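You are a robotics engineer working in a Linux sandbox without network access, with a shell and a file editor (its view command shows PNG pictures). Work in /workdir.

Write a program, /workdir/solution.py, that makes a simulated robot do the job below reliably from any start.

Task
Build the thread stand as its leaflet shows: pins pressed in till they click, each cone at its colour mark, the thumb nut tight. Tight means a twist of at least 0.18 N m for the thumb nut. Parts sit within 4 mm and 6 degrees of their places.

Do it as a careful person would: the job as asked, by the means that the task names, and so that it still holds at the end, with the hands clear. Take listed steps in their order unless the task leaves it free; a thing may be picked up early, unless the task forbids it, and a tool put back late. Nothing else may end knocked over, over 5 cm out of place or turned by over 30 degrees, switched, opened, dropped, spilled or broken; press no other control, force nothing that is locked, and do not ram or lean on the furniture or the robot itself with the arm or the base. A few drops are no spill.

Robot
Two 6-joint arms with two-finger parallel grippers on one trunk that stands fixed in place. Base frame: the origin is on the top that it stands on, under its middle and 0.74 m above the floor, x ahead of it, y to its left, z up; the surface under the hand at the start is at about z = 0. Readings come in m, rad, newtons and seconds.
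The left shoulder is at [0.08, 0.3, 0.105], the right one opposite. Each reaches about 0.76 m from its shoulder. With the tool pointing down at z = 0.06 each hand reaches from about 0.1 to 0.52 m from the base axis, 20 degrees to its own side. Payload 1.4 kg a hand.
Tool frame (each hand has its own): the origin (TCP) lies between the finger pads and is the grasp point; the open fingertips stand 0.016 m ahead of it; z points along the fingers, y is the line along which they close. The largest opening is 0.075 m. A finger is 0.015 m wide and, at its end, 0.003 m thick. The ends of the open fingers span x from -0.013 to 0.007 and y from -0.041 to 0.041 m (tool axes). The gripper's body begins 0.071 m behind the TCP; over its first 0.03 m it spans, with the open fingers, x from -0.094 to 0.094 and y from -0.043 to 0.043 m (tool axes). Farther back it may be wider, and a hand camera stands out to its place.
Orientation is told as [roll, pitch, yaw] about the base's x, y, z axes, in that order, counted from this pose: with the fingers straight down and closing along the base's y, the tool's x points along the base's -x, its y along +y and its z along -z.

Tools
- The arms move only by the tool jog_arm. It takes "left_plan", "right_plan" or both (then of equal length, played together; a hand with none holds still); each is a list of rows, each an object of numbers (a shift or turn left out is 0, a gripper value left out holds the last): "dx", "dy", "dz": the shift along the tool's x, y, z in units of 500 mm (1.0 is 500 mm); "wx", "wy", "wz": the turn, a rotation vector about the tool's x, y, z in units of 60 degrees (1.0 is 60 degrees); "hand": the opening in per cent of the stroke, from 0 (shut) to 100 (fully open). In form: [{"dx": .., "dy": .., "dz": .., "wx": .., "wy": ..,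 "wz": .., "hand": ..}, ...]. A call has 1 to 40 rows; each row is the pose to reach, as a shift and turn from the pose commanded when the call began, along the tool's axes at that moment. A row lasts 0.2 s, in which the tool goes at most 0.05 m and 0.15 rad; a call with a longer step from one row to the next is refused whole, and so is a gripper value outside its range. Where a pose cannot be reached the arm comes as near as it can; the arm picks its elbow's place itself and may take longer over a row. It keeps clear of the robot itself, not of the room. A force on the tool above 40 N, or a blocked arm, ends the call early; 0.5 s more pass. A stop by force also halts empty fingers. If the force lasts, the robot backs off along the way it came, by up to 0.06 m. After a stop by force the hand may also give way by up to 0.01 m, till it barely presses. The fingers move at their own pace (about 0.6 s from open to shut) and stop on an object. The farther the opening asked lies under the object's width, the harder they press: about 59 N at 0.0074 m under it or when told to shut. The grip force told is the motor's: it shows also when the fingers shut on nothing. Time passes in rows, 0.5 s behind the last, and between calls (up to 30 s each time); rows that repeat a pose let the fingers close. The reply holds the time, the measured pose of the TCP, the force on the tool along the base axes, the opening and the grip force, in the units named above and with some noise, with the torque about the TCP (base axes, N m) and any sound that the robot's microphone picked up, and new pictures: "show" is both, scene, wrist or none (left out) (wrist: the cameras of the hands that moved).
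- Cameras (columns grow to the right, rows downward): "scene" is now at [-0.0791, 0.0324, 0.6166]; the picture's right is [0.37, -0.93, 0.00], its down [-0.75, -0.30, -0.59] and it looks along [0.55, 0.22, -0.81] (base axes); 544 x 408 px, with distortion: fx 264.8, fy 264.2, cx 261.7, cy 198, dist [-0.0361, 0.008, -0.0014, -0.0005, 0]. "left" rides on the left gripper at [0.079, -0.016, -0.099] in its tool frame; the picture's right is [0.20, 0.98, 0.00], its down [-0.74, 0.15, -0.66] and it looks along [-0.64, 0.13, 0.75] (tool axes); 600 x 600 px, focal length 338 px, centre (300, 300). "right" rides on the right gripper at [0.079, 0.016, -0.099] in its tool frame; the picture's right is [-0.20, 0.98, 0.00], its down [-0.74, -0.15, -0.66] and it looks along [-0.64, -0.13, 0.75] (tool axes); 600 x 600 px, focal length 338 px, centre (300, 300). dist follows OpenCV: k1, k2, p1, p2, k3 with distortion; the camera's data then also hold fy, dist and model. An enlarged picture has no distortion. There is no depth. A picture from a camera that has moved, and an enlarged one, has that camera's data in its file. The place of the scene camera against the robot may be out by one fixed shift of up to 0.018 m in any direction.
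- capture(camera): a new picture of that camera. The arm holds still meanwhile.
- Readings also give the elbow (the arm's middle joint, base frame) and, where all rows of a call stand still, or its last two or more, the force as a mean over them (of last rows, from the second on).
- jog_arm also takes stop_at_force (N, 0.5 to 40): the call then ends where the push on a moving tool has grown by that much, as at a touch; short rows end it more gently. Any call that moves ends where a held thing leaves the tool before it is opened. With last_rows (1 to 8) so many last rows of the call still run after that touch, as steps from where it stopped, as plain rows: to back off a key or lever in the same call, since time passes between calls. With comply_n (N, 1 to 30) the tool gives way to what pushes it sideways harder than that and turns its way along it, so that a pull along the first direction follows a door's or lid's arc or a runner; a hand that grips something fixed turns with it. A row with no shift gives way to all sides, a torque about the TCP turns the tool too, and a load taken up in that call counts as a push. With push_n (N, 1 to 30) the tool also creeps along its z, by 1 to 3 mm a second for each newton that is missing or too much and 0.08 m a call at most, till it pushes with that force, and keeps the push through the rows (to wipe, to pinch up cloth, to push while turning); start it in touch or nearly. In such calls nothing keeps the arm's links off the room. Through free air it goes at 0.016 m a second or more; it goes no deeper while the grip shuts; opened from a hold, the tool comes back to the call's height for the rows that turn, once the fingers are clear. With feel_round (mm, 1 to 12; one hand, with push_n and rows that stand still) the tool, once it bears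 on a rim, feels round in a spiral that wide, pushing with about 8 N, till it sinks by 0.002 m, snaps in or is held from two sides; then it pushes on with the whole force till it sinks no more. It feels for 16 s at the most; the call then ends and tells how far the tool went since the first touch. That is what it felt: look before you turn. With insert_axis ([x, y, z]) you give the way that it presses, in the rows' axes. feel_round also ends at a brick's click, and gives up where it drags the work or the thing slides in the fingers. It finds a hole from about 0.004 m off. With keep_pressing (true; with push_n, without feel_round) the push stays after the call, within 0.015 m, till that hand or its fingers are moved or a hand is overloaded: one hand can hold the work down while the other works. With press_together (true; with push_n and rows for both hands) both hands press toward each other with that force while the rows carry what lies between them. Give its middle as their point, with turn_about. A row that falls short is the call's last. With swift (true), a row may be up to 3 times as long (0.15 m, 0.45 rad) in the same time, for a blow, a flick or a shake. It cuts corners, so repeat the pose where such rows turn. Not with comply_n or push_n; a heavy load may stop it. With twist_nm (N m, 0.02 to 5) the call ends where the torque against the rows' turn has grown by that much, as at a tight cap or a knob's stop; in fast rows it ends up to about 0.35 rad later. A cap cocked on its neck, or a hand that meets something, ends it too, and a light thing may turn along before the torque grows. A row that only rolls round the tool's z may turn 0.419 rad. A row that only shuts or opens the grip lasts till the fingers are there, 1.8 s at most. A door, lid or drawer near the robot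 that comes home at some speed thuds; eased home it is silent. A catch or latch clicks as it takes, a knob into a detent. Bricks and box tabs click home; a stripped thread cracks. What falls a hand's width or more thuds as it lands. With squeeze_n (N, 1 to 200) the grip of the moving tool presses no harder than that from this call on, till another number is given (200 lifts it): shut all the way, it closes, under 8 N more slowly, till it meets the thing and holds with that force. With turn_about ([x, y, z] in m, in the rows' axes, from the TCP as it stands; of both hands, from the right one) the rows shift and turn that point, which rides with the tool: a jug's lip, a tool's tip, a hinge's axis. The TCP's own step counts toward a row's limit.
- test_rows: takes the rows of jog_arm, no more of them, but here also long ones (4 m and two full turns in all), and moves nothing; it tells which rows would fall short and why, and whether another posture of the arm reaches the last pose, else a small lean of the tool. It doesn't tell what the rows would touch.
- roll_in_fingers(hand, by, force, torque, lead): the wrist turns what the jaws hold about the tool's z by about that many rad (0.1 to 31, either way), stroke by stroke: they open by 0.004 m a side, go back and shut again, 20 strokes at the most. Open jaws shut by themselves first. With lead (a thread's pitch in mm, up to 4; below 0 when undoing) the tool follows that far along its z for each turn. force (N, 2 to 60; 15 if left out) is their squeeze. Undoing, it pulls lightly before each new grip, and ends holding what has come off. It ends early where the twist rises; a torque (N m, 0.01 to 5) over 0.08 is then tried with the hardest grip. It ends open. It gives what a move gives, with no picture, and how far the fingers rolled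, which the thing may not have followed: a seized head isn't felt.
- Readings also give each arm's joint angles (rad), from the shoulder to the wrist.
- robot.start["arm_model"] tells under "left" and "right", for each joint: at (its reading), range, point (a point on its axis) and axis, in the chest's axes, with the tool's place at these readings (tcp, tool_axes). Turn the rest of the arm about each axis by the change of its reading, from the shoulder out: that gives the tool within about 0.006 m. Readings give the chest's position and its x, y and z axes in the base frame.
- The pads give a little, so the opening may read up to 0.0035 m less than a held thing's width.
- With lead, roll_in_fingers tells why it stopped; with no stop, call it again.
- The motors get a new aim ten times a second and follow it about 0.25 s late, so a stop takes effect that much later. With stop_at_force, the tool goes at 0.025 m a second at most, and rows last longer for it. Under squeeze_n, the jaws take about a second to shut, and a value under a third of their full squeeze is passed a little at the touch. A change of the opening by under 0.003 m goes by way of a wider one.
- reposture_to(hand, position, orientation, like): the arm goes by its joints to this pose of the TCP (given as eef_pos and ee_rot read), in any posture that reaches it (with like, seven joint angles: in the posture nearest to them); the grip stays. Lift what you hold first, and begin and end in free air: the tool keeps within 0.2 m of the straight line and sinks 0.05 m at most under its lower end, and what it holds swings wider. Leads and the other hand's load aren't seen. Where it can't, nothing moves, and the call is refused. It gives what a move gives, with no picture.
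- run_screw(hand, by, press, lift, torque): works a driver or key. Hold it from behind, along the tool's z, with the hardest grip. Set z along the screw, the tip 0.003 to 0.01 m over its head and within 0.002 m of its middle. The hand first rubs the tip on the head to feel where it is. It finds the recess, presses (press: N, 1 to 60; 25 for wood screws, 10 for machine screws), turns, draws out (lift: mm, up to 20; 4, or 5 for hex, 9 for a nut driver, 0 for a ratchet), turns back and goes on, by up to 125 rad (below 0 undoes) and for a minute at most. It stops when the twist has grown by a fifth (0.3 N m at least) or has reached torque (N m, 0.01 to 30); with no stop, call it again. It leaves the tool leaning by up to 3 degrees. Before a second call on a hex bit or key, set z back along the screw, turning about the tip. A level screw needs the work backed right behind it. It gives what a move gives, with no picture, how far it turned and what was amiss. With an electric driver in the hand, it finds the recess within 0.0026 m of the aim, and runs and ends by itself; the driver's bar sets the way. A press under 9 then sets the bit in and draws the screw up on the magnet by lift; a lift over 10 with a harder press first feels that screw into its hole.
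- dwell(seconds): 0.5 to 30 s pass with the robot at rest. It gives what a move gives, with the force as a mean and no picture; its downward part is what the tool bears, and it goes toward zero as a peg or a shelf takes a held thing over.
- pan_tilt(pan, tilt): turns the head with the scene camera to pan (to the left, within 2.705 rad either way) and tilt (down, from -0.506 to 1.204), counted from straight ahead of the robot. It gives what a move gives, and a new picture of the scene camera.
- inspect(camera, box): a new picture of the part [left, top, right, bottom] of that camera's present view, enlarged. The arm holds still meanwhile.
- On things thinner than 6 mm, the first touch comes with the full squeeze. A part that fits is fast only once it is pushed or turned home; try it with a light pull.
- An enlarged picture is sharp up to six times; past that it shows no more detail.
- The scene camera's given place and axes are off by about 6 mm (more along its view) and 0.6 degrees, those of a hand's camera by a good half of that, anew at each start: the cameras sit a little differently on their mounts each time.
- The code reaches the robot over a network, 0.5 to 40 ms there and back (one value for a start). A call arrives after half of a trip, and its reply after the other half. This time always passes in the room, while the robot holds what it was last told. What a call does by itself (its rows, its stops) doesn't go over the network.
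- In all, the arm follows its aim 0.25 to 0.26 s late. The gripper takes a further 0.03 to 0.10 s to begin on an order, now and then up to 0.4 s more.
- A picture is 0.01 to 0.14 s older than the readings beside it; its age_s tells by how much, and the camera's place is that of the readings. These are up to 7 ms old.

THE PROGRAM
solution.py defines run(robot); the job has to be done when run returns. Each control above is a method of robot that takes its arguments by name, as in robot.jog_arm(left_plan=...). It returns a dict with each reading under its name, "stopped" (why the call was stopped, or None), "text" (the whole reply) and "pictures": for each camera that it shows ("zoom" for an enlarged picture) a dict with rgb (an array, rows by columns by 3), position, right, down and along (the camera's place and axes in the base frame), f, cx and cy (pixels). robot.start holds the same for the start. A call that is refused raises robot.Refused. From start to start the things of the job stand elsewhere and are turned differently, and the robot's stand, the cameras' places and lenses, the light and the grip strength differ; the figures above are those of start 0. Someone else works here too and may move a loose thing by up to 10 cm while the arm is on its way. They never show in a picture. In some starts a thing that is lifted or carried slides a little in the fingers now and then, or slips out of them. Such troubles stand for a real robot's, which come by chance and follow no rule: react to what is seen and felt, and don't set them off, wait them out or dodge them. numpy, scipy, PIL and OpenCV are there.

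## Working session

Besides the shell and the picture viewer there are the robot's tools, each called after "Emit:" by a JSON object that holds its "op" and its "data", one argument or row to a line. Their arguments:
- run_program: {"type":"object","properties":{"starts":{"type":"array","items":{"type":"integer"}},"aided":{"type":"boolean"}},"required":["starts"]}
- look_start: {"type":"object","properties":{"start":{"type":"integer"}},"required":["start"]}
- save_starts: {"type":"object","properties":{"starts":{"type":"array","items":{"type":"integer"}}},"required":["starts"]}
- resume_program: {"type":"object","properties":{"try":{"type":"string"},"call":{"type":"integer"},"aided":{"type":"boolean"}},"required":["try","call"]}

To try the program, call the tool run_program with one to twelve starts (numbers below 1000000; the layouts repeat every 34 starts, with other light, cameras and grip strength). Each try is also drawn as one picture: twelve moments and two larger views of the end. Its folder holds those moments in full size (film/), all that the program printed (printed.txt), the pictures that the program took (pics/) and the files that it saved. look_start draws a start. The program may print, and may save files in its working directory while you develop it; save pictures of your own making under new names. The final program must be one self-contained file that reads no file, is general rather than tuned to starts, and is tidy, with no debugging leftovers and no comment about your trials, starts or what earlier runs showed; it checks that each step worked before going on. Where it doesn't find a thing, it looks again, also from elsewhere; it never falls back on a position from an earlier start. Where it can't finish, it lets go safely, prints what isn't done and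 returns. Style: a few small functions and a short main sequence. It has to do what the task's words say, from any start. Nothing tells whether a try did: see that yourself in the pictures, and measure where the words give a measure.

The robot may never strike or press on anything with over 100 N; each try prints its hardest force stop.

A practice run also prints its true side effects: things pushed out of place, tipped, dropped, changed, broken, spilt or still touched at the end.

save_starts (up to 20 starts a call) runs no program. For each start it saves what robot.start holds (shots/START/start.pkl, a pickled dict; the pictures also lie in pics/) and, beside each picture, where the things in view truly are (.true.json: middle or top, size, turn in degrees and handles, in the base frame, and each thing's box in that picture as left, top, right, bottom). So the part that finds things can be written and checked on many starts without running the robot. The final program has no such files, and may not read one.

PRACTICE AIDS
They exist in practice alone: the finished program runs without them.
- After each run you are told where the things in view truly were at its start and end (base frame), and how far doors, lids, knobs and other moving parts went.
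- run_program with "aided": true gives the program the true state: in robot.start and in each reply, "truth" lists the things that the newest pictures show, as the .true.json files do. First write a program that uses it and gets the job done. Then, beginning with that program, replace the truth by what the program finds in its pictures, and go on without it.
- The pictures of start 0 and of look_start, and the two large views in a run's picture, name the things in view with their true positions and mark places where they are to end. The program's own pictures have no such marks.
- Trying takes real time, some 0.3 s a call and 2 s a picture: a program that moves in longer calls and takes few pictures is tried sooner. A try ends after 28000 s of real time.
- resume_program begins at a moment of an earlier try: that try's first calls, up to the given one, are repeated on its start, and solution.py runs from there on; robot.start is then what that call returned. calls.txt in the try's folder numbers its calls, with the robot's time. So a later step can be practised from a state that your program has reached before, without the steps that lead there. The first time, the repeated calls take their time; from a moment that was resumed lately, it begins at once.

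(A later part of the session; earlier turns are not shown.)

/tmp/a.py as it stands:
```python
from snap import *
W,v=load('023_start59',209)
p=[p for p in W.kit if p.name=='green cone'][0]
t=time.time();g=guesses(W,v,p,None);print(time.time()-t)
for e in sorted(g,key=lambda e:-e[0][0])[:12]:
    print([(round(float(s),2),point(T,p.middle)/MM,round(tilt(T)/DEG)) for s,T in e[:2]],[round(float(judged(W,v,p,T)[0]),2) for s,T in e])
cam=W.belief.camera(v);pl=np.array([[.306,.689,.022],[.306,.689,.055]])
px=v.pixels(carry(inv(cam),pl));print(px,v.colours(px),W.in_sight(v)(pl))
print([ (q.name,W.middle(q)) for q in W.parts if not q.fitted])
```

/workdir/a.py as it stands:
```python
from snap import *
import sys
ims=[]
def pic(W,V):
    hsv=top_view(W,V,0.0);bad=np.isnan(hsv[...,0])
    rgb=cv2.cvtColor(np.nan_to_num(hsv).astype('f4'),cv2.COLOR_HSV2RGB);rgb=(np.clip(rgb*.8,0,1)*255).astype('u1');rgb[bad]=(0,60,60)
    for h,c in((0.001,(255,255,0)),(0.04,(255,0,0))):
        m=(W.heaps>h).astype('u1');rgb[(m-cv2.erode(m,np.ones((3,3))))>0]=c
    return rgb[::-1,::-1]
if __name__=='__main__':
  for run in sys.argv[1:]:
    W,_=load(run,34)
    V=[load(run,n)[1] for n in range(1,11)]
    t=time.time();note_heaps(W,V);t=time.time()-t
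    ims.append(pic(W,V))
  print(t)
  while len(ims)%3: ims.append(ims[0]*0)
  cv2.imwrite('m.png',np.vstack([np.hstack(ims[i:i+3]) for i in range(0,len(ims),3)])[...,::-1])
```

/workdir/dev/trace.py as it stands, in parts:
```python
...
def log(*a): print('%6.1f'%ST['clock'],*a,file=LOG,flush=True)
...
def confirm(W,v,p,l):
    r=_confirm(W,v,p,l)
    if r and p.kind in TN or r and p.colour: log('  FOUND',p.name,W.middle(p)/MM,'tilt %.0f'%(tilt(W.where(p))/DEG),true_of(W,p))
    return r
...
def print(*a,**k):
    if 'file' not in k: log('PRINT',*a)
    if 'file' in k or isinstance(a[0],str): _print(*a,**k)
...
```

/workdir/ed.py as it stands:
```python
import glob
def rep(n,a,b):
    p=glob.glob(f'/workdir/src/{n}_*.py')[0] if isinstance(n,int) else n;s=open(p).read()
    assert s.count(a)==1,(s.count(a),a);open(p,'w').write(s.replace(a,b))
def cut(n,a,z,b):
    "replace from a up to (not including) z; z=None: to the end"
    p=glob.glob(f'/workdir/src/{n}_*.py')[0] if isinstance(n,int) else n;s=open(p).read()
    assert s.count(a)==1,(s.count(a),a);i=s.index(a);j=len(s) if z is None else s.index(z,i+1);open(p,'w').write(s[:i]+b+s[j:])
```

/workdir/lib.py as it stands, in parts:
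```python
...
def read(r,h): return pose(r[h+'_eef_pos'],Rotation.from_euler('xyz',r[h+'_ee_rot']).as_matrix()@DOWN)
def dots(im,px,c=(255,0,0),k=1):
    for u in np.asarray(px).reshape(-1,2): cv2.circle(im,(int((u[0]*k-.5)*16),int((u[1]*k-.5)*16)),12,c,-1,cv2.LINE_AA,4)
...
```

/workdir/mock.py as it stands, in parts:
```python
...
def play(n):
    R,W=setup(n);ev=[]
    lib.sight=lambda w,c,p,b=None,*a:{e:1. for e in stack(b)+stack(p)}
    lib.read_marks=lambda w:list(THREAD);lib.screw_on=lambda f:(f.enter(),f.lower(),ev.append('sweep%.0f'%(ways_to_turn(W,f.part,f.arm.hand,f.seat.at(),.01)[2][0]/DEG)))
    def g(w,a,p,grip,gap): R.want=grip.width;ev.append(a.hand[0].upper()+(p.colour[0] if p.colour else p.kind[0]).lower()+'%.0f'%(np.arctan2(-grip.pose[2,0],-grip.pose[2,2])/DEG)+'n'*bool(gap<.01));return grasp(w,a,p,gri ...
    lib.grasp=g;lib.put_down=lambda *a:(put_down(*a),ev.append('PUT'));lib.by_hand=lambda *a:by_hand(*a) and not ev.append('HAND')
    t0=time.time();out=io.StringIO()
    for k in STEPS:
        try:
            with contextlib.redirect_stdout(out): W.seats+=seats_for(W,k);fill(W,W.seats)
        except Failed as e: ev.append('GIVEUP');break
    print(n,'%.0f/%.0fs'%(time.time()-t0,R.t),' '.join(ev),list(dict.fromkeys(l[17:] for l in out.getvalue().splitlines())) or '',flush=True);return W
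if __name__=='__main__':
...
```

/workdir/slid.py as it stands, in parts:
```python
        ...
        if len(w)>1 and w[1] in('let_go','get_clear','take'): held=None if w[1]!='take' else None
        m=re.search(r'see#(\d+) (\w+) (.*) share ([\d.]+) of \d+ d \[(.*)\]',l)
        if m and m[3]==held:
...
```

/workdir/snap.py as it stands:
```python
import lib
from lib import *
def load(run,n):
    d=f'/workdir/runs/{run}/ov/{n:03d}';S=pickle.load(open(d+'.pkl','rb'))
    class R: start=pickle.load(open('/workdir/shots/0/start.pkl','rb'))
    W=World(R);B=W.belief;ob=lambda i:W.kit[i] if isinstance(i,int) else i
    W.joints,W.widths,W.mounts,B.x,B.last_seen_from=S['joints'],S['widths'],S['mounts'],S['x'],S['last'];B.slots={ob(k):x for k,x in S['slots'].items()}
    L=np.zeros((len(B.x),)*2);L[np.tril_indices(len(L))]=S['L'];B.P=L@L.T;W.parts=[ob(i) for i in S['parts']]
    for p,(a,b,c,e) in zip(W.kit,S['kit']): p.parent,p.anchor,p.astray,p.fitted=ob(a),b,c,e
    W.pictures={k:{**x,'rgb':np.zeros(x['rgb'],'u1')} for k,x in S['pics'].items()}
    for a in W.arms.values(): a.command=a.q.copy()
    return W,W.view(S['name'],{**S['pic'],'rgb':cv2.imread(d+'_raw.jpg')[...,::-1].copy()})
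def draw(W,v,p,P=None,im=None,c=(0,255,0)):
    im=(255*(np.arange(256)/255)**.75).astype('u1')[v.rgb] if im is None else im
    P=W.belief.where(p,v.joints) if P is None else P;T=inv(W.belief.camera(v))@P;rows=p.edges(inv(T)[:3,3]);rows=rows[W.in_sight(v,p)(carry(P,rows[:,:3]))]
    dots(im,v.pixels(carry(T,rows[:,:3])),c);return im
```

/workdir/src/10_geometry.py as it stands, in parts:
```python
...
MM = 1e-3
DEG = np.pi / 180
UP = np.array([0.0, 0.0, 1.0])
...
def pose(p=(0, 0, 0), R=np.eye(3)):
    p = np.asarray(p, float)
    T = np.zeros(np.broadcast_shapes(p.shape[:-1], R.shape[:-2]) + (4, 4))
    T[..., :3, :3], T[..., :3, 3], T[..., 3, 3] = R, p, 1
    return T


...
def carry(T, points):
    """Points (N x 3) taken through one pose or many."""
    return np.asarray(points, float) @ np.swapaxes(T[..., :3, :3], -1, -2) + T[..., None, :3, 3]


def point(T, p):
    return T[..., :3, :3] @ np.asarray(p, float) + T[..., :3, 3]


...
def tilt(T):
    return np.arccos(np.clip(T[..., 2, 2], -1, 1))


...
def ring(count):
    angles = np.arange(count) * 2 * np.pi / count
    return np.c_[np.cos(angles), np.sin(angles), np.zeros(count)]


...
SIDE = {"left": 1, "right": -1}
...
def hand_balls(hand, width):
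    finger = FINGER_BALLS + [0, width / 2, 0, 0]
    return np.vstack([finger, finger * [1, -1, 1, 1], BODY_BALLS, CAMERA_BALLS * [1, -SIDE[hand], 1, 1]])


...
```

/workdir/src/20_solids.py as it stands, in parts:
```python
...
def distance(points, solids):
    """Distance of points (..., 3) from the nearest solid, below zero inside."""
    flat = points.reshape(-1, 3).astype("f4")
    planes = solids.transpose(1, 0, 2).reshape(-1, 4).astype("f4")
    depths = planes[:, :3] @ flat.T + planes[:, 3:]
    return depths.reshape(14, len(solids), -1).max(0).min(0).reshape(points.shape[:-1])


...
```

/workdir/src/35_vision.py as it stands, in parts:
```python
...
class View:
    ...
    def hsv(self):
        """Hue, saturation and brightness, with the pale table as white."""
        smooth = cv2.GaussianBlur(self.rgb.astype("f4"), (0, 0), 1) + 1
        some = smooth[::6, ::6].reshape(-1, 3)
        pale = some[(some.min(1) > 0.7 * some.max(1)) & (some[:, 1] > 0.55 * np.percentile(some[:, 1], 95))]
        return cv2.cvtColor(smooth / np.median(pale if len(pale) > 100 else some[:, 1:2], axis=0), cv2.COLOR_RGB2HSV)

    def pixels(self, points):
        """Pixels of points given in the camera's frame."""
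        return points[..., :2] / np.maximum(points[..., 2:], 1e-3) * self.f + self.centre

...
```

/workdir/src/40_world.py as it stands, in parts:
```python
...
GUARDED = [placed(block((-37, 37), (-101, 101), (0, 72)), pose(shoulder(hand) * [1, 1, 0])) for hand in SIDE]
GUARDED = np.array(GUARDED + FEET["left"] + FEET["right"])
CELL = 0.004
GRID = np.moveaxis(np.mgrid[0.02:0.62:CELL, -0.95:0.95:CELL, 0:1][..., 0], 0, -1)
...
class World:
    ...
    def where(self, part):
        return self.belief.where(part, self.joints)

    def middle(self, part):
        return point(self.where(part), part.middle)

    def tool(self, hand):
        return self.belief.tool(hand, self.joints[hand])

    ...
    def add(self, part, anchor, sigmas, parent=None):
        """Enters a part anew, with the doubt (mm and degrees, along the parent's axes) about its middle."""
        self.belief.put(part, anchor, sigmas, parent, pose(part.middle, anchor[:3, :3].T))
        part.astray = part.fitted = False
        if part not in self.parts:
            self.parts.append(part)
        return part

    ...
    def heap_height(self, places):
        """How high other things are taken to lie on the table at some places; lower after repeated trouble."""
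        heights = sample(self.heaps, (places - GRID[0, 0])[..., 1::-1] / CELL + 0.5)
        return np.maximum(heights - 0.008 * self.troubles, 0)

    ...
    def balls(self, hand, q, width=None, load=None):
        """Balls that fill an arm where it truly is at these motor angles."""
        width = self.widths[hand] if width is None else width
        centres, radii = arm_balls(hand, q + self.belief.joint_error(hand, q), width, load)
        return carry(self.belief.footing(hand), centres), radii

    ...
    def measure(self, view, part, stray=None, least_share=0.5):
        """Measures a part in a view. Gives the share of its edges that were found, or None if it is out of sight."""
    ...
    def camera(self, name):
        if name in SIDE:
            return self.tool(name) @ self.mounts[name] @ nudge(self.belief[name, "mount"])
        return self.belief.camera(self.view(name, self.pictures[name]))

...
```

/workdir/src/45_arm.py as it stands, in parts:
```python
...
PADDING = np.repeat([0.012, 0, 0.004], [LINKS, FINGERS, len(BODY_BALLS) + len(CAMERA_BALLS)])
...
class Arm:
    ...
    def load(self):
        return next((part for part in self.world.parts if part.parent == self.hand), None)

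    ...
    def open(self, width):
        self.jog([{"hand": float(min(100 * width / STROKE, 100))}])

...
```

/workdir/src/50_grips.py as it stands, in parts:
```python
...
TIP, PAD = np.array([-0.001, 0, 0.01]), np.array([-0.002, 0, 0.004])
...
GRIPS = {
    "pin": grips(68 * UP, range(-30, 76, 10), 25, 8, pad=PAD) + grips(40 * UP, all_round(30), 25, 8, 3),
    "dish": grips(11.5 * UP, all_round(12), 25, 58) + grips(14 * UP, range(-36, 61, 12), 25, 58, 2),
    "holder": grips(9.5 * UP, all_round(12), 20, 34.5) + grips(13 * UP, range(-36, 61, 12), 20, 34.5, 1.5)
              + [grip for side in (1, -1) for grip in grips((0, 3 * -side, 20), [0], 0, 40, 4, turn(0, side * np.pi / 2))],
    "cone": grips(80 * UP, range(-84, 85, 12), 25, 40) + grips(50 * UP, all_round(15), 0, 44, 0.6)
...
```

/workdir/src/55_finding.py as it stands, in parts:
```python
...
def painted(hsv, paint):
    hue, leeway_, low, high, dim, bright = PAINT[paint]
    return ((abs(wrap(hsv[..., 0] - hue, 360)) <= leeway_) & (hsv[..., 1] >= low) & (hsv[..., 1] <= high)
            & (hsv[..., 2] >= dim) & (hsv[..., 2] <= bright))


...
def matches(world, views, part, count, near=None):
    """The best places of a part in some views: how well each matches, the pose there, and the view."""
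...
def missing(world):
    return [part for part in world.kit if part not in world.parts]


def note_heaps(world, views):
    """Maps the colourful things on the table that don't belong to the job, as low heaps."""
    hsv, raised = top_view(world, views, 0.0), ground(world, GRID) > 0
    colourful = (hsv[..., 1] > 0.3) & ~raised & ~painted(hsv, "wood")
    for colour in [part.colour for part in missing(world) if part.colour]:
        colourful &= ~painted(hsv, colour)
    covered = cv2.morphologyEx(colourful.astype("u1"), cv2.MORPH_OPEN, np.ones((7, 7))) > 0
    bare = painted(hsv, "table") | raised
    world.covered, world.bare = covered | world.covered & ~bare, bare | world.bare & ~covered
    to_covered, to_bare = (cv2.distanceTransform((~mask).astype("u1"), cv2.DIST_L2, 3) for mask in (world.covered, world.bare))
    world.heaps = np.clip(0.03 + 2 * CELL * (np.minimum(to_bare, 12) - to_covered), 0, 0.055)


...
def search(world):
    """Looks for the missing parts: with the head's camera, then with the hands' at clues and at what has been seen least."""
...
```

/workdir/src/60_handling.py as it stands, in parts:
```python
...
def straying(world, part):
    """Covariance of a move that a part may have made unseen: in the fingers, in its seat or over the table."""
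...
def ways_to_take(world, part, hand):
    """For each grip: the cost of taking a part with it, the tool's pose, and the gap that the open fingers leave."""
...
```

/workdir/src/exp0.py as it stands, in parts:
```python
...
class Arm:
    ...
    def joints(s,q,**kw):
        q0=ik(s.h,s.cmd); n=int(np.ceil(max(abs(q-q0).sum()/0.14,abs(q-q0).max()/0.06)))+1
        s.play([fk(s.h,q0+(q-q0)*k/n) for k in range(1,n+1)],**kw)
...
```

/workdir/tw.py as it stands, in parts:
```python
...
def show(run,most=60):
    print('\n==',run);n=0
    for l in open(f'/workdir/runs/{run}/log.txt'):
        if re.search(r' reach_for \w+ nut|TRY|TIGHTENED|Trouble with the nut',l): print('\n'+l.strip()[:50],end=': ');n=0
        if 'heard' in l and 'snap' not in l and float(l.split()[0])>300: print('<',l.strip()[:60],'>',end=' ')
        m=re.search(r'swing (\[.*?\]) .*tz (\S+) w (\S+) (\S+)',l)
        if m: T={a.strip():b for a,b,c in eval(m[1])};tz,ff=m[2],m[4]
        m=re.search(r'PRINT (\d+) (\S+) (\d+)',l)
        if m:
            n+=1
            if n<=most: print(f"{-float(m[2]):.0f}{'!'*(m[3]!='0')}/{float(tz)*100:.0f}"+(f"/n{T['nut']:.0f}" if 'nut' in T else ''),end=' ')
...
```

View /workdir/m.png

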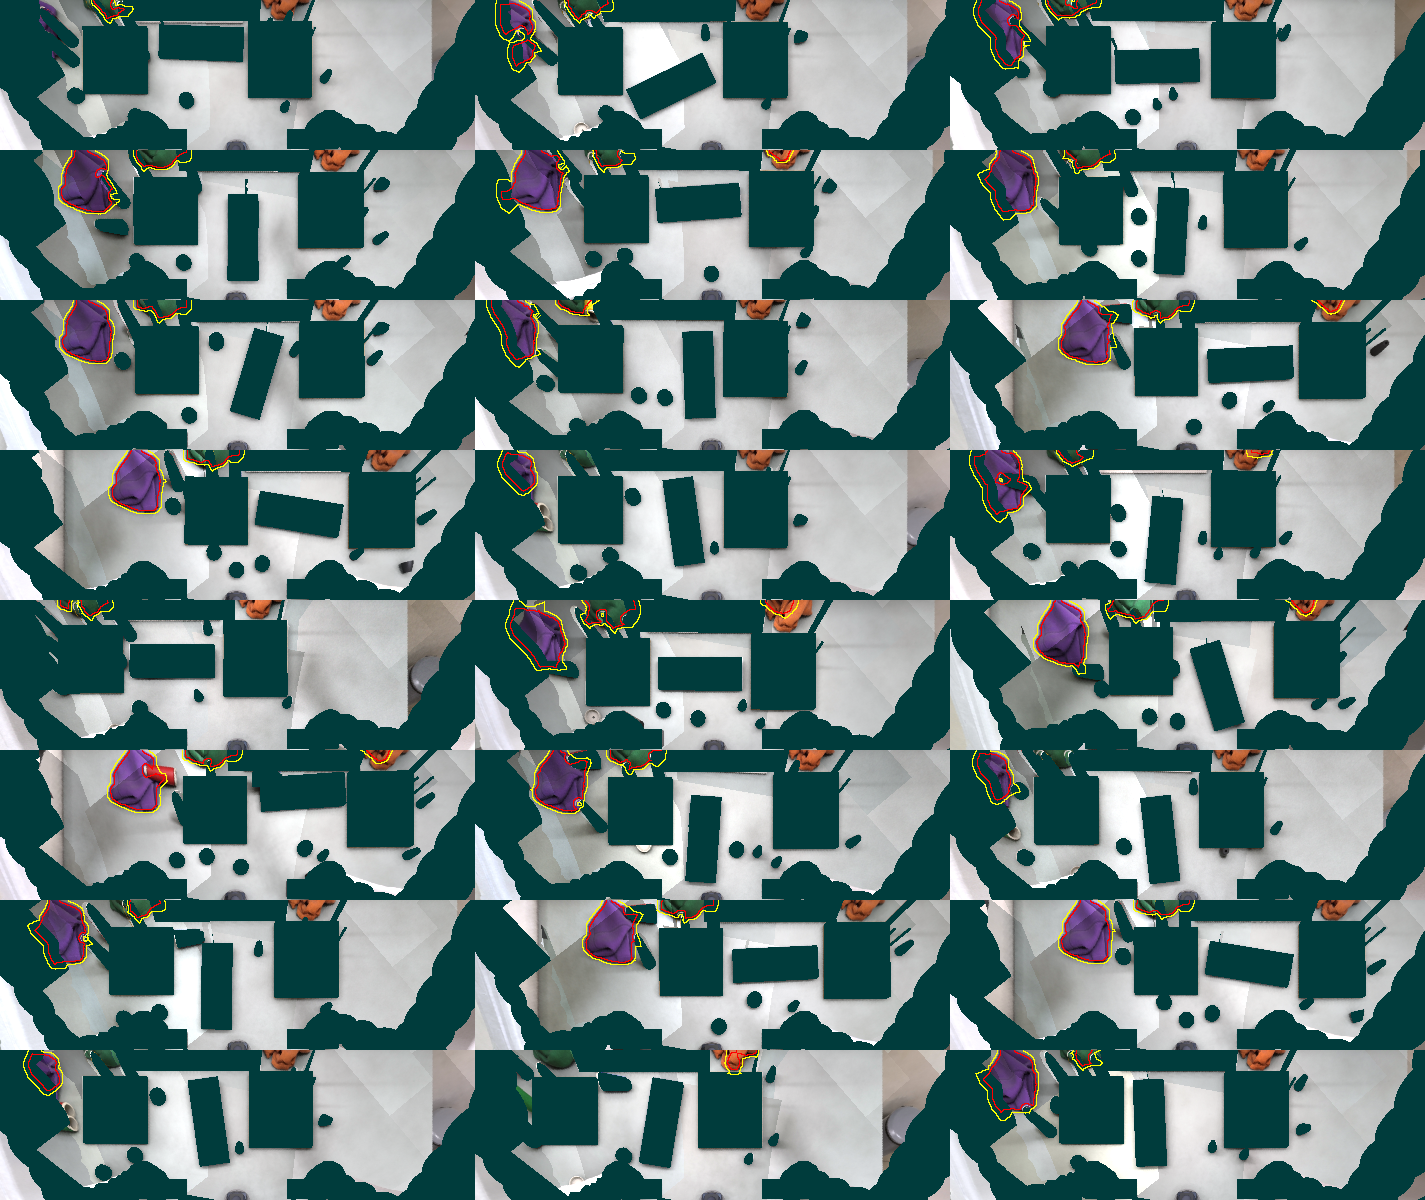

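```bash
cd /workdir && cat > e.py <<'E'
from ed import *
cut(55,'''    colourful = (hsv[..., 1] > 0.3) & ~raised''','''    world.covered, world.bare =''','''    colourful = (hsv[..., 1] > 0.3) & ~raised
    for colour in [part.colour for part in missing(world) if part.colour]:
        colourful &= ~painted(hsv, colour)
    covered, bare = (cv2.morphologyEx(mask.astype("u1"), cv2.MORPH_OPEN, np.ones((size, size))) > 0
                     for mask, size in ((colourful, 7), (painted(hsv, "table") | raised, 5)))
''')
E
python3 e.py
cat > b.py <<'E'
from a import *
import re
def desc(g): return '%.0f/%.0f'%(point(g.pose,TIP)[2]/MM,np.arctan2(-g.pose[2,0],-g.pose[2,2])/DEG)
for run in sys.argv[1:]:
    L=open(f'runs/{run}/log.txt').read().splitlines()
    W0,_=load(run,34);V=[load(run,n)[1] for n in range(1,11)];note_heaps(W0,V);done=set()
    for i,l in enumerate(L):
        m=re.search(r'reach_for (\w+) (.*)',l)
        if not m: continue
        nxt=next(x for x in L[i:] if 'see#' in x and m[2] in x or x is L[-1]);k=re.search(r'see#(\d+)',nxt)
        if not k: continue
        W,v=load(run,int(k[1]));W.covered,W.bare,W.heaps=W0.covered,W0.bare,W0.heaps
        p=min((p for p in W.parts if p.name==m[2]),key=lambda p:norm(W.middle(p)-W.tool(m[1])[:3,3]))
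        if W.heap_height(W.middle(p)+.06*ring(12)).max()==0 or W.kit.index(p) in done: continue
        done.add(W.kit.index(p));o=''
        for st in range(2):
            c,t,g=ways_to_take(W,p,m[1]);o+=' | '+' '.join('%s:%.1f%s'%(desc(GRIPS[p.kind][j]),c[j],'n'*bool(g[j]<.01)) for j in np.argsort(c)[:6] if np.isfinite(c[j]))
            if st==0: W.measure(v,p,straying(W,p));note_heaps(W,[v])
        print(run,k[1],p.name,'tilt %.0f'%(tilt(W.where(p))/DEG),o)
        im=draw(W,v,p);C=inv(W.belief.camera(v))
        for h,c_ in((0.001,(255,255,0)),(0.04,(255,0,0))):
            mm=(W.heaps>h).astype('u1');dots(im,v.pixels(carry(C,GRID[(mm-cv2.erode(mm,np.ones((3,3))))>0]+h*UP)),c_)
        j=c.argmin();dots(im,v.pixels(carry(C@t[j],hand_balls(m[1],GRIPS[p.kind][j].width+g[j])[np.r_[:10,31:41],:3])),(0,255,255))
        ims.append(cv2.resize(im,(400,400),interpolation=cv2.INTER_AREA))
while len(ims)%4: ims.append(ims[0]*0)
cv2.imwrite('m.png',np.vstack([np.hstack(ims[i:i+4]) for i in range(0,len(ims),4)])[...,::-1])
E
export OMP_NUM_THREADS=1 OPENBLAS_NUM_THREADS=1; python3 b.py $(ls runs | grep -E '^02[34]_')
```

```text
023_start37 159 holder tilt 1  | 13/36:2.8 13/48:3.6 | 13/36:2.9 13/48:3.6
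023_start37 179 holder tilt 0  | 10/-0:4.2n 9/-12:4.8n 13/-0:5.6n 13/48:6.0n 13/-12:6.0n 10/-24:7.2n | 13/-0:3.6 13/-12:3.9 10/-0:4.6n 9/-12:4.7n 13/48:6.4n 13/36:8.3n
023_start37 232 yellow cone tilt 1  | 80/24:0.6 80/36:0.6 80/48:0.8 80/60:1.2 50/15:1.4 50/30:1.6 | 80/24:0.6 80/36:0.6 80/48:0.8 80/60:1.2 50/15:1.4 50/30:1.6
023_start38 201 green cone tilt 1  | 80/24:0.6 80/36:0.6 80/48:0.8 80/60:1.1 50/15:1.5 50/30:1.6 | 80/24:0.6 80/36:0.6 80/48:0.8 80/60:1.1 50/15:1.5 50/30:1.6
023_start44 93 dish tilt 1  | 12/12:1.0 12/24:1.0 11/36:1.4 11/-0:1.7 14/24:2.7 14/12:2.8 | 12/12:0.9 12/24:0.9 11/36:1.2 11/-0:1.7 12/-12:2.0 11/-24:2.5
023_start44 191 red cone tilt 0  | 80/24:0.7 80/36:0.7 80/12:1.0 80/48:1.2 50/15:1.5 50/30:1.8 | 80/24:0.7 80/36:0.7 80/12:1.0 80/48:1.2 50/15:1.5 50/30:1.8
023_start44 223 yellow cone tilt 0  | 80/24:0.6 80/36:0.6 80/48:0.8 80/12:1.1 80/60:1.2 50/15:1.4 | 80/24:0.6 80/36:0.6 80/48:0.8 80/12:1.1 80/60:1.2 50/15:1.4
023_start44 236 mast tilt 0  | 165/48:0.5 166/60:0.6 165/36:0.7 167/72:0.8 136/60:0.8 137/72:1.0 | 165/48:0.5 166/60:0.6 165/36:0.7 167/72:0.8 136/60:0.8 137/72:1.0
023_start47 192 yellow cone tilt 0  | 80/24:0.6 80/36:0.6 80/48:0.8 80/12:0.9 80/60:1.2 50/15:1.4 | 80/24:0.6 80/36:0.6 80/48:0.8 80/12:0.9 80/60:1.2 50/15:1.4
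023_start47 219 red cone tilt 1  | 80/24:0.6 80/36:0.6 80/12:0.7 80/48:0.8 80/60:1.2 50/15:1.4 | 80/24:0.6 80/36:0.6 80/12:0.7 80/48:0.8 80/60:1.2 50/15:1.4
023_start49 187 red cone tilt 1  | 80/36:0.9 80/48:1.1 80/60:1.5 50/30:1.9 80/72:2.3 50/45:2.4 | 80/36:0.9 80/48:1.1 80/60:1.5 50/30:1.9 80/72:2.2 50/45:2.4
023_start49 220 mast tilt 0  | 165/48:0.5 166/60:0.6 165/36:0.7 167/72:0.8 136/60:0.8 137/72:1.0 | 165/48:0.5 166/60:0.6 165/36:0.7 167/72:0.8 136/60:0.8 137/72:1.0
023_start51 173 holder tilt 0  |  | 
023_start51 217 red cone tilt 0  | 80/24:0.6 80/36:0.6 80/48:0.8 80/60:1.2 50/15:1.4 50/30:1.6 | 80/24:0.6 80/36:0.6 80/48:0.8 80/60:1.2 50/15:1.4 50/30:1.6
023_start51 242 mast tilt 0  | 165/48:0.6 166/60:0.6 165/36:0.7 167/72:0.8 136/60:0.8 137/72:1.0 | 165/48:0.6 166/60:0.6 165/36:0.7 167/72:0.8 136/60:0.8 137/72:1.0
023_start52 110 dish tilt 1  | 12/12:1.0 12/24:1.1 11/-0:1.1 11/36:1.4 12/-12:1.9 11/-24:2.8 | 12/12:1.0 12/24:1.1 11/-0:1.1 11/36:1.3 12/-12:1.8 11/-24:2.8
023_start52 208 yellow cone tilt 0  | 80/24:0.6 80/36:0.6 80/48:0.8 80/12:0.8 80/60:1.2 50/15:1.4 | 80/24:0.6 80/36:0.6 80/48:0.8 80/12:0.8 80/60:1.2 50/15:1.4
023_start52 221 mast tilt 0  | 165/48:0.6 166/60:0.6 165/36:0.7 136/60:0.8 167/72:0.8 137/72:1.1 | 165/48:0.6 166/60:0.6 165/36:0.7 136/60:0.8 167/72:0.8 137/72:1.1
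023_start55 199 yellow cone tilt 83  |  | 
023_start56 180 red cone tilt 94  | 50/-100:3.9 50/100:3.9 50/-80:4.2 27/100:6.3 27/-80:6.4 27/-100:7.6 | 50/-100:3.8 50/100:3.9 50/-80:4.1 27/100:6.3 27/-80:6.4 27/-100:6.7
023_start56 212 green cone tilt 0  | 80/24:0.6 80/36:0.6 80/12:0.7 80/48:0.8 80/-0:1.1 80/60:1.2 | 80/24:0.6 80/36:0.6 80/12:0.7 80/48:0.8 80/-0:1.1 80/60:1.2
023_start57 115 dish tilt 1  | 11/-0:1.7 11/36:1.8 12/24:2.0 12/12:2.7 14/36:3.2 12/48:3.4 | 11/-0:1.7 11/36:1.9 12/24:2.4 12/12:2.7 14/36:3.3 14/-0:3.6
023_start57 185 red cone tilt 1  | 80/60:1.6 | 80/60:1.6
023_start57 215 yellow cone tilt 0  | 80/24:0.6 80/36:0.6 80/48:0.8 80/60:1.1 50/15:1.5 50/30:1.6 | 80/24:0.6 80/36:0.6 80/48:0.8 80/60:1.1 50/15:1.5 50/30:1.6
023_start59 167 holder tilt 0  | 13/48:3.9 | 13/48:4.5
023_start61 170 red cone tilt 81  | 50/100:3.3 50/120:3.3 27/100:5.7 27/120:6.2 | 50/100:3.6 50/120:3.8 27/100:5.7 27/120:6.2
023_start61 199 yellow cone tilt 0  | 80/24:0.6 80/36:0.6 80/48:0.8 80/12:1.1 80/60:1.2 50/15:1.4 | 80/24:0.6 80/36:0.6 80/48:0.8 80/12:1.1 80/60:1.2 50/15:1.4
023_start61 209 mast tilt 1  | 165/48:0.5 166/60:0.6 165/36:0.7 167/72:0.8 136/60:0.8 137/72:1.0 | 165/48:0.5 166/60:0.6 165/36:0.7 167/72:0.8 136/60:0.8 137/72:1.0
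024_start40 187 green cone tilt 92  | 50/100:3.3 50/120:3.4 27/100:5.6 27/120:5.6 27/80:5.8 50/80:7.3n | 50/120:3.2 50/100:3.3 27/100:5.6 27/120:5.6 27/80:5.9 50/80:6.1n
024_start40 197 yellow cone tilt 0  | 80/24:0.6 80/36:0.6 80/12:0.7 80/48:0.8 80/60:1.2 50/15:1.3 | 80/24:0.6 80/36:0.6 80/12:0.7 80/48:0.8 80/60:1.2 50/15:1.3
024_start40 208 mast tilt 0  | 165/48:0.6 166/60:0.6 165/36:0.7 167/72:0.8 136/60:0.8 137/72:1.0 | 165/48:0.5 166/60:0.6 165/36:0.7 167/72:0.8 136/60:0.8 137/72:1.0
024_start41 196 green cone tilt 95  | 50/100:3.3 50/120:3.4 50/-120:3.6 50/-100:3.7 50/140:3.9 27/100:5.7 | 80/84:2.6 50/100:3.3 50/80:3.4 50/120:3.5 50/-120:3.6 50/-100:3.7
024_start42 189 red cone tilt 78  | 50/-60:3.4 50/-80:3.4 50/-100:3.5 50/100:3.6 50/80:3.7 50/120:4.4 | 50/-60:3.3 50/-80:3.4 50/80:3.5 50/-100:3.5 50/100:3.6 50/120:4.3
024_start43 152 holder tilt 0  | 10/12:1.4 10/-0:1.9 10/24:1.9 9/-12:2.1 13/24:2.5 13/12:2.5 | 10/12:1.6 10/-0:2.0 9/-12:2.2 13/24:2.5 13/12:2.5 10/24:2.5
024_start43 254 red cone tilt 93  | 27/120:6.7 27/100:7.6 27/-100:7.8 27/-80:9.1n | 50/120:3.6 50/-100:3.7 27/120:6.0 27/-100:6.0 27/100:6.3 50/-80:6.5n
024_start45 113 dish tilt 0  | 12/24:1.1 11/36:1.4 14/24:2.8 14/36:2.9 | 12/24:1.1 11/36:1.4 14/24:2.8 14/36:2.9
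024_start45 280 mast tilt 0  | 165/48:0.5 166/60:0.6 165/36:0.7 167/72:0.8 136/60:0.8 137/72:1.0 | 165/48:0.5 166/60:0.6 165/36:0.7 167/72:0.8 136/60:0.8 137/72:1.0
024_start46 133 holder tilt 0  | 10/-0:1.5 10/12:1.5 9/-12:2.3 13/12:2.3 13/24:2.4 10/24:2.5 | 10/-0:1.6 10/12:1.7 13/12:2.4 13/24:2.5 9/-12:2.6 13/-0:2.7
024_start56 179 red cone tilt 94  | 50/-100:3.8 50/100:3.8 50/-80:4.0 50/120:4.5 27/-100:6.0 27/100:6.1 | 50/-100:4.2 50/100:4.4 50/-80:5.4 27/-100:6.2 27/100:6.4 27/-80:6.6
024_start57 104 dish tilt 1  | 11/-0:1.7 11/36:1.8 12/24:2.3 12/12:2.7 14/36:3.2 12/48:3.4 | 11/-0:1.7 11/36:1.8 12/24:2.4 12/12:2.7 14/36:3.2 14/-0:3.6
024_start57 250 red cone tilt 1  | 80/60:1.9 | 80/60:2.2
024_start57 275 yellow cone tilt 1  | 80/24:0.6 80/36:0.6 80/48:0.8 80/60:1.1 50/15:1.5 50/30:1.6 | 80/24:0.6 80/36:0.6 80/48:0.8 80/60:1.1 50/15:1.4 50/30:1.6
024_start59 146 holder tilt 0  | 13/48:3.7 | 13/48:4.0
024_start59 234 mast tilt 1  | 165/48:0.5 166/60:0.6 165/36:0.7 167/72:0.8 136/60:0.8 137/72:1.0 | 165/48:0.5 166/60:0.6 165/36:0.7 167/72:0.8 136/60:0.8 137/72:1.0
024_start68 262 mast tilt 0  | 165/48:0.6 166/60:0.6 165/36:0.8 136/60:0.8 167/72:0.8 137/72:1.1 | 165/48:0.6 166/60:0.6 165/36:0.8 136/60:0.8 167/72:0.8 137/72:1.1
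024_start69 238 mast tilt 0  | 165/48:0.6 166/60:0.6 165/36:0.7 167/72:0.8 136/60:0.8 137/72:1.0 | 165/48:0.6 166/60:0.6 165/36:0.7 167/72:0.8 136/60:0.8 137/72:1.0
```

View /workdir/m.png

```text
read_image /workdir/m.png failed: ret.returncode=1, ret.stderr=b'convert: the picture is 1600x4800 pixels; each side may be at most 4096\n'
```

```bash
cd /workdir && python3 -c "
import cv2,numpy as np
im=cv2.imread('m.png');T=lambda k:im[k//4*400:k//4*400+400,k%4*400:k%4*400+400]
ks=[1,12,18,19,25,28,31,32,34,24,22,38]
cv2.imwrite('m2.png',np.vstack([np.hstack([T(k) for k in ks[i:i+4]]) for i in (0,4,8)]))"
```

```text
(no output)
```

View /workdir/m2.png

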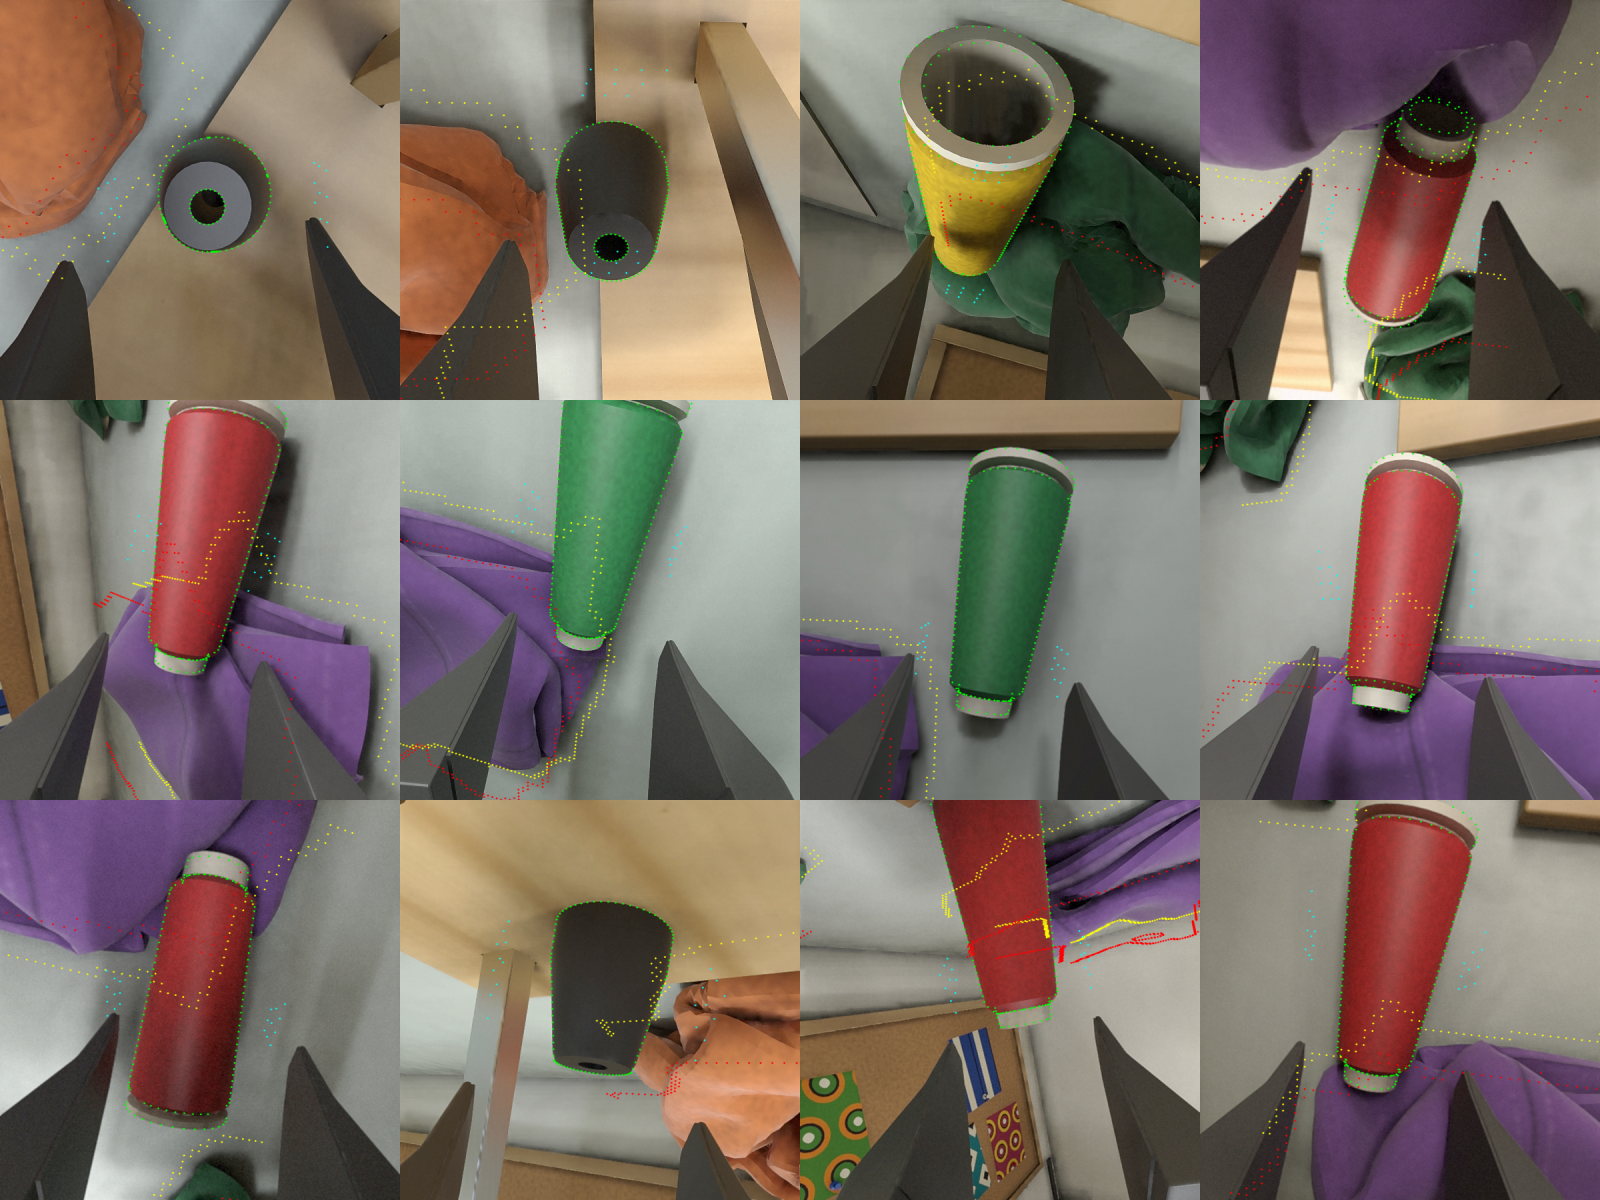

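```bash
cd /workdir && cat > c.py <<'E'
from a import *
def desc(g): return '%.0f/%.0f'%(point(g.pose,TIP)[2]/MM,np.arctan2(-g.pose[2,0],-g.pose[2,2])/DEG)
for run,n,name,hand in(('023_start51',173,'holder','right'),('023_start55',199,'yellow cone','left')):
    W0,_=load(run,34);V=[load(run,k)[1] for k in range(1,11)];note_heaps(W0,V)
    W,v=load(run,n);W.covered,W.bare,W.heaps=W0.covered,W0.bare,W0.heaps
    p=min((p for p in W.parts if p.name==name),key=lambda p:norm(W.middle(p)-W.tool(hand)[:3,3]));print(W.middle(p),W.where(p)[:3,2])
    for W.troubles in range(6):
        c,t,g=ways_to_take(W,p,hand);print(W.troubles,' '.join('%s:%.1f%s'%(desc(GRIPS[p.kind][j]),c[j],'n'*bool(g[j]<.01)) for j in np.argsort(c)[:6] if np.isfinite(c[j])))
E
export OMP_NUM_THREADS=1 OPENBLAS_NUM_THREADS=1; python3 c.py; grep -n "slipp\|left the\|Trouble" runs/024_start57/log.txt | head -5 | cut -c1-200; grep -n "would meet" runs/024_start43/log.txt | cut -c1-200
```

```text
[ 0.51 -0.32  0.03] [ 0.01 -0.    1.  ]
0 
1 
2 
3 
4 10/-0:5.2n 9/-12:5.6n 13/-0:5.9 13/-12:6.1 13/-36:12.1n
5 10/-0:2.9 9/-12:3.3 13/-0:4.2 13/-12:4.4 10/-36:8.5 13/-36:10.0
[0.59 0.47 0.02] [ 0.99 -0.04  0.14]
0 
1 
2 
3 
4 
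5 27/120:9.9n
786: 695.9   ! stopped stopped in row 11 (right hand): the held thing left the tool; the commanded pose is now the measured one
787: 695.9   ! stopped in row 11 (right hand) the held thing left the tool; the commanded pose is now the measured one
788: 696.7  FAIL in travel stopped in row 11 (right hand): the held thing left the tool
789: 696.7  FAIL in hover stopped in row 11 (right hand): the held thing left the tool
790: 696.7  FAIL in fit stopped in row 11 (right hand): the held thing left the tool
889: 754.8   ! left hand out of reach, approached as far as the arm can row 14 (row 14: the arm would meet the other arm; short by 0.005 m and 0.0 rad)
892: 757.7   ! left hand out of reach, approached as far as the arm can row 6 (row 6: the arm would meet the other arm; short by 0.004 m and 0.0 rad)
902: 773.0   ! left hand out of reach, approached as far as the arm can row 4 (row 4: the arm would meet the other arm; short by 0.004 m and 0.0 rad)
917: 782.6   ! left hand out of reach, approached as far as the arm can row 12 (row 12: the arm would meet the other arm; short by 0.004 m and 0.0 rad)
929: 799.5   ! left hand out of reach, approached as far as the arm can row 9 (row 9: the arm would meet the other arm; short by 0.007 m and 0.0 rad)
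948: 823.0   ! left hand out of reach, approached as far as the arm can row 8 (row 8: the arm would meet the other arm; short by 0.004 m and 0.0 rad)
953: 830.0   ! left hand out of reach, approached as far as the arm can row 14 (row 14: the arm would meet the other arm; short by 0.004 m and 0.0 rad)
958: 836.7   ! left hand out of reach, approached as far as the arm can row 11 (row 11: the arm would meet the other arm; short by 0.003 m and 0.0 rad)
980: 853.5   ! left hand out of reach, approached as far as the arm can row 3 (row 3: the arm would meet the other arm; short by 0.004 m and 0.0 rad)
986: 863.3   ! left hand out of reach, approached as far as the arm can row 9 (row 9: the arm would meet the other arm; short by 0.004 m and 0.017 rad)
```

```bash
cd /workdir && python3 - <<'E'
from ed import *
rep(55,"np.clip(0.03 + 2 * CELL","np.clip(0.02 + 2 * CELL")
rep(40,"0.008 * self.troubles","0.011 * self.troubles")
E
export OMP_NUM_THREADS=1 OPENBLAS_NUM_THREADS=1; python3 c.py;python3 b.py 024_start40 024_start42 023_start61 023_start56 024_start43 | grep -v "tilt [01] "; sed -n 790,830p runs/024_start57/log.txt | cut -c1-110 | grep -v travel | head -24; sed -n 886,893p runs/024_start43/log.txt | cut -c1-100
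```

```text
[ 0.51 -0.32  0.03] [ 0.01 -0.    1.  ]
0 
1 
2 10/-0:5.3n 9/-12:5.6n 13/-0:6.4n 13/-12:6.7n
3 10/-0:5.0n 9/-12:5.7n 13/-0:5.9 13/-12:6.4 13/-36:10.0 10/-36:10.6n
4 10/-0:2.9 9/-12:3.3 13/-0:4.2 13/-12:4.4 10/-36:8.5 13/-36:10.0
5 10/-0:2.9 9/-12:3.3 13/-0:4.2 13/-12:4.4 10/-36:8.5 13/-36:10.0
[0.59 0.47 0.02] [ 0.99 -0.04  0.14]
0 
1 
2 
3 27/120:9.9n
4 27/120:9.9n
5 50/120:5.5 27/120:9.9n
024_start40 187 green cone tilt 92  | 50/120:3.2 50/100:3.3 27/100:5.6 27/120:5.6 27/80:5.8 50/80:5.9n | 50/100:3.2 50/120:3.2 50/80:4.1 27/100:5.6 27/120:5.6 27/80:5.9
024_start42 189 red cone tilt 78  | 50/-60:3.3 50/-80:3.4 50/-100:3.5 50/80:3.5 50/100:3.6 50/120:4.4 | 50/-60:3.3 50/-80:3.4 50/80:3.4 50/-100:3.5 50/100:3.6 50/120:4.3
023_start61 170 red cone tilt 81  | 50/100:3.3 50/120:3.3 27/100:5.7 27/120:6.2 | 50/100:3.3 50/120:3.4 27/100:5.7 27/120:6.2
023_start56 180 red cone tilt 94  | 50/-100:3.9 50/100:3.9 50/-80:4.2 27/100:6.3 27/-80:6.4 27/-100:6.7 | 50/-100:3.8 50/100:3.9 50/-80:4.1 27/100:6.3 27/-80:6.4 27/-100:6.7
024_start43 254 red cone tilt 93  | 27/120:6.7 27/100:7.6 27/-100:7.8 27/-80:9.1n | 50/120:3.6 50/-100:3.6 50/-80:5.8 27/120:6.0 27/-100:6.0 27/100:6.3
 696.7  FAIL in fit stopped in row 11 (right hand): the held thing left the tool
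 696.7  FAIL in advance stopped in row 11 (right hand): the held thing left the tool
 696.7 PRINT Trouble with the blue cone: stopped in row 11 (right hand): the held thing left the tool.
 696.7 get_clear
 696.7 search
 707.4 find
 707.4   see#158 scene blue cone share 0.00 of 0 d [-0.4  0.1 -0.4  0.   0.   0. ]
 707.4   see#159 scene blue cone share 0.00 of 0 d [-0. -0.  0. -0.  0. -0.]
 707.4   see#160 scene blue cone share 0.00 of 0 d [-0.  0.  0.  0.  0.  0.]
 707.4   see#161 scene blue cone share 0.00 of 0 d [ 0. -0.  0.  0. -0.  0.]
 707.4   see#162 scene blue cone share 0.00 of 0 d [ 0.  0. -0. -0. -0. -0.]
 707.4   see#163 scene blue cone share 0.00 of 0 d [-0.  0.  0. -0. -0. -0.]
 707.4   see#164 scene blue cone share 0.21 of 141 d [ 0. -0.  0. -0. -0.  0.]
 707.4   see#165 scene blue cone share 0.16 of 141 d [ 0. -0.  0. -0. -0.  0.]
 707.4   see#166 scene blue cone share 0.00 of 0 d [ 0. -0.  0. -0.  0.  0.]
 707.4   see#167 scene blue cone share 0.21 of 115 d [ 0. -0.  0. -0.  0.  0.]
 707.4   see#168 scene blue cone share 0.21 of 141 d [ 0. -0.  0. -0.  0.  0.]
 713.3 watch right
 720.4   see#172 right base share 0.00 of 0 d [-0.5 -0.6  0.2 -0.  -0.1  0.2]
 720.4   see#172 right rack share 0.00 of 0 d [ 0.  0.  0. -0. -0. -0.]
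 720.4   see#172 right board share 0.69 of 32 d [ 0.   0.2 -0.4 -0.1 -0.   0. ]
 720.4 find
 720.4   see#172 right blue cone share 0.00 of 0 d [ 0.  0.  0.  0. -0.  0.]
 729.9   see#173 left base share 1.00 of 86 d [ 1.1 -1.7 -0.4 -0.1 -0.1 -0.3]
 744.6 reach_for left holder
 744.6 travel left
 749.8   see#196 left holder share 0.96 of 122 d [-4.4 -1.5 -2.2  0.1 -0.1 -2.8]
 754.8   ! left hand out of reach, approached as far as the arm can row 14 (row 14: the arm would me
 755.5   approach miss [-3.5 -3.1  0.3] lead [-2.  -0.7  3.5 -3.2  1.6 -1.8]
 755.5   see#197 left holder share 0.91 of 98 d [-0.2 -0.5  0.2  0.1 -0.1  0.2]
 757.7   ! left hand out of reach, approached as far as the arm can row 6 (row 6: the arm would meet
 758.4   slide [ -9.8 -10.3 -17.2] miss [ -8.6  -8.2 -14.1] lead [ -1.9   3.3 -15.2  10.6   0.8   0.
```

```bash
cd /workdir && cat > c.py <<'E'
from a import *
def desc(g): return '%.0f/%.0f'%(point(g.pose,TIP)[2]/MM,np.arctan2(-g.pose[2,0],-g.pose[2,2])/DEG)
for n in (197,198,199,200,218,219,220,221,222,223,224,225):
    W,v=load('024_start43',n);c,r=W.balls('left',W.joints['left']);r=r+PADDING
    d=distance(c,GUARDED[[1,5,6,7]])-r;oc,orr=W.balls('right',W.joints['right']);dd=norm(c[:,None]-oc,axis=-1)-r[:,None]-orr
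    print(n,'%.1f'%(d.min()/MM),d.argmin(),c[d.argmin()],'%.1f'%(dd.min()/MM),np.unravel_index(dd.argmin(),dd.shape)[1])
run='024_start57';W,_=load(run,169);p=[p for p in missing(W)][0];print(p.name)
for n in (163,164,165,167,168,169,170,171,172,173):
    w,v=load(run,n);p=missing(w)[0];t=time.time();M=matches(w,[v],p,6);print(n,'%.1fs'%(time.time()-t),[('%.2f'%m,point(T,p.middle),'%.0f'%(tilt(T)/DEG)) for m,T,_ in M[:2]])
    if M:
        ims.append(cv2.resize(draw(w,v,p,M[0][1]),(400,400),interpolation=cv2.INTER_AREA))
        if M[0][0]>.66:
            w.add(p,M[0][1],[1]*6)
            for hand in SIDE:
                c,t,g=ways_to_take(w,p,hand);print('  ',hand,' '.join('%s:%.1f%s'%(desc(GRIPS[p.kind][j]),c[j],'n'*bool(g[j]<.01)) for j in np.argsort(c)[:6] if np.isfinite(c[j])))
while len(ims)%4: ims.append(ims[0]*0)
cv2.imwrite('m.png',np.vstack([np.hstack(ims[i:i+4]) for i in range(0,len(ims),4)])[...,::-1])
E
export OMP_NUM_THREADS=1 OPENBLAS_NUM_THREADS=1; python3 c.py
```

```text
197 24.4 74 [ 0.13 -0.23  0.14] 36.1 0
198 32.7 74 [ 0.13 -0.23  0.17] 50.0 0
199 24.9 74 [ 0.13 -0.23  0.15] 37.4 0
200 33.5 74 [ 0.13 -0.23  0.16] 48.7 0
218 12.8 74 [ 0.12 -0.25  0.15] 24.6 0
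219 16.6 74 [ 0.12 -0.24  0.16] 31.5 0
220 14.8 74 [ 0.12 -0.24  0.15] 28.2 0
221 29.0 63 [ 0.14 -0.19  0.09] 49.1 0
222 25.6 74 [ 0.13 -0.23  0.15] 38.1 0
223 32.0 66 [ 0.14 -0.18  0.09] 50.7 0
224 22.3 67 [ 0.13 -0.2   0.08] 35.2 0
225 32.6 63 [ 0.14 -0.2   0.09] 53.1 0
blue cone
163 1.4s [('0.87', array([ 0.52, -0.08,  0.04]), '58'), ('0.56', array([ 0.51, -0.09,  0.03]), '77')]
   left 50/100:3.4 27/80:8.1n 27/100:8.1n
   right 80/84:2.6 50/100:3.4 50/80:3.4 27/80:6.0 27/100:6.4
164 1.1s [('0.27', array([ 0.28, -0.34,  0.05]), '1'), ('0.26', array([ 0.28, -0.37,  0.05]), '1')]
165 2.2s [('0.70', array([ 0.51, -0.08,  0.05]), '4'), ('0.62', array([ 0.49, -0.08,  0.05]), '3')]
   left 80/48:0.8 80/36:0.9 80/60:1.2 50/45:2.2
   right 80/24:0.7 80/36:0.8 80/48:1.0 80/60:1.5 50/30:1.8 80/72:2.2
167 0.6s [('0.24', array([ 0.51, -0.4 ,  0.05]), '2')]
168 1.2s [('0.26', array([ 0.27, -0.34,  0.05]), '2'), ('0.25', array([ 0.27, -0.37,  0.05]), '1')]
169 1.5s [('0.80', array([ 0.52, -0.08,  0.04]), '58'), ('0.52', array([ 0.52, -0.08,  0.05]), '7')]
   left 50/100:3.4 27/80:6.6 27/100:8.1n
   right 80/84:2.5 50/100:3.4 50/80:3.4 27/80:6.0 27/100:6.2
170 1.8s [('0.78', array([ 0.52, -0.08,  0.04]), '58'), ('0.52', array([ 0.52, -0.08,  0.05]), '7')]
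   left 50/100:3.3 27/80:6.3 50/80:7.4n 27/100:8.1n
   right 80/84:2.5 50/100:3.5 50/80:3.7 27/80:6.2 27/100:6.3
171 1.8s [('0.78', array([ 0.52, -0.08,  0.04]), '58'), ('0.53', array([ 0.53, -0.08,  0.05]), '15')]
   left 50/100:3.2 50/80:3.6 27/100:6.3 27/80:6.6
   right 80/84:2.9 50/100:3.3 50/80:3.3 27/80:5.8 27/100:6.2
172 3.1s [('0.49', array([ 0.51, -0.08,  0.04]), '47'), ('0.40', array([ 0.48, -0.1 ,  0.04]), '80')]
173 1.5s [('0.30', array([ 0.3 , -0.29,  0.07]), '3'), ('0.29', array([ 0.29, -0.29,  0.07]), '3')]
```

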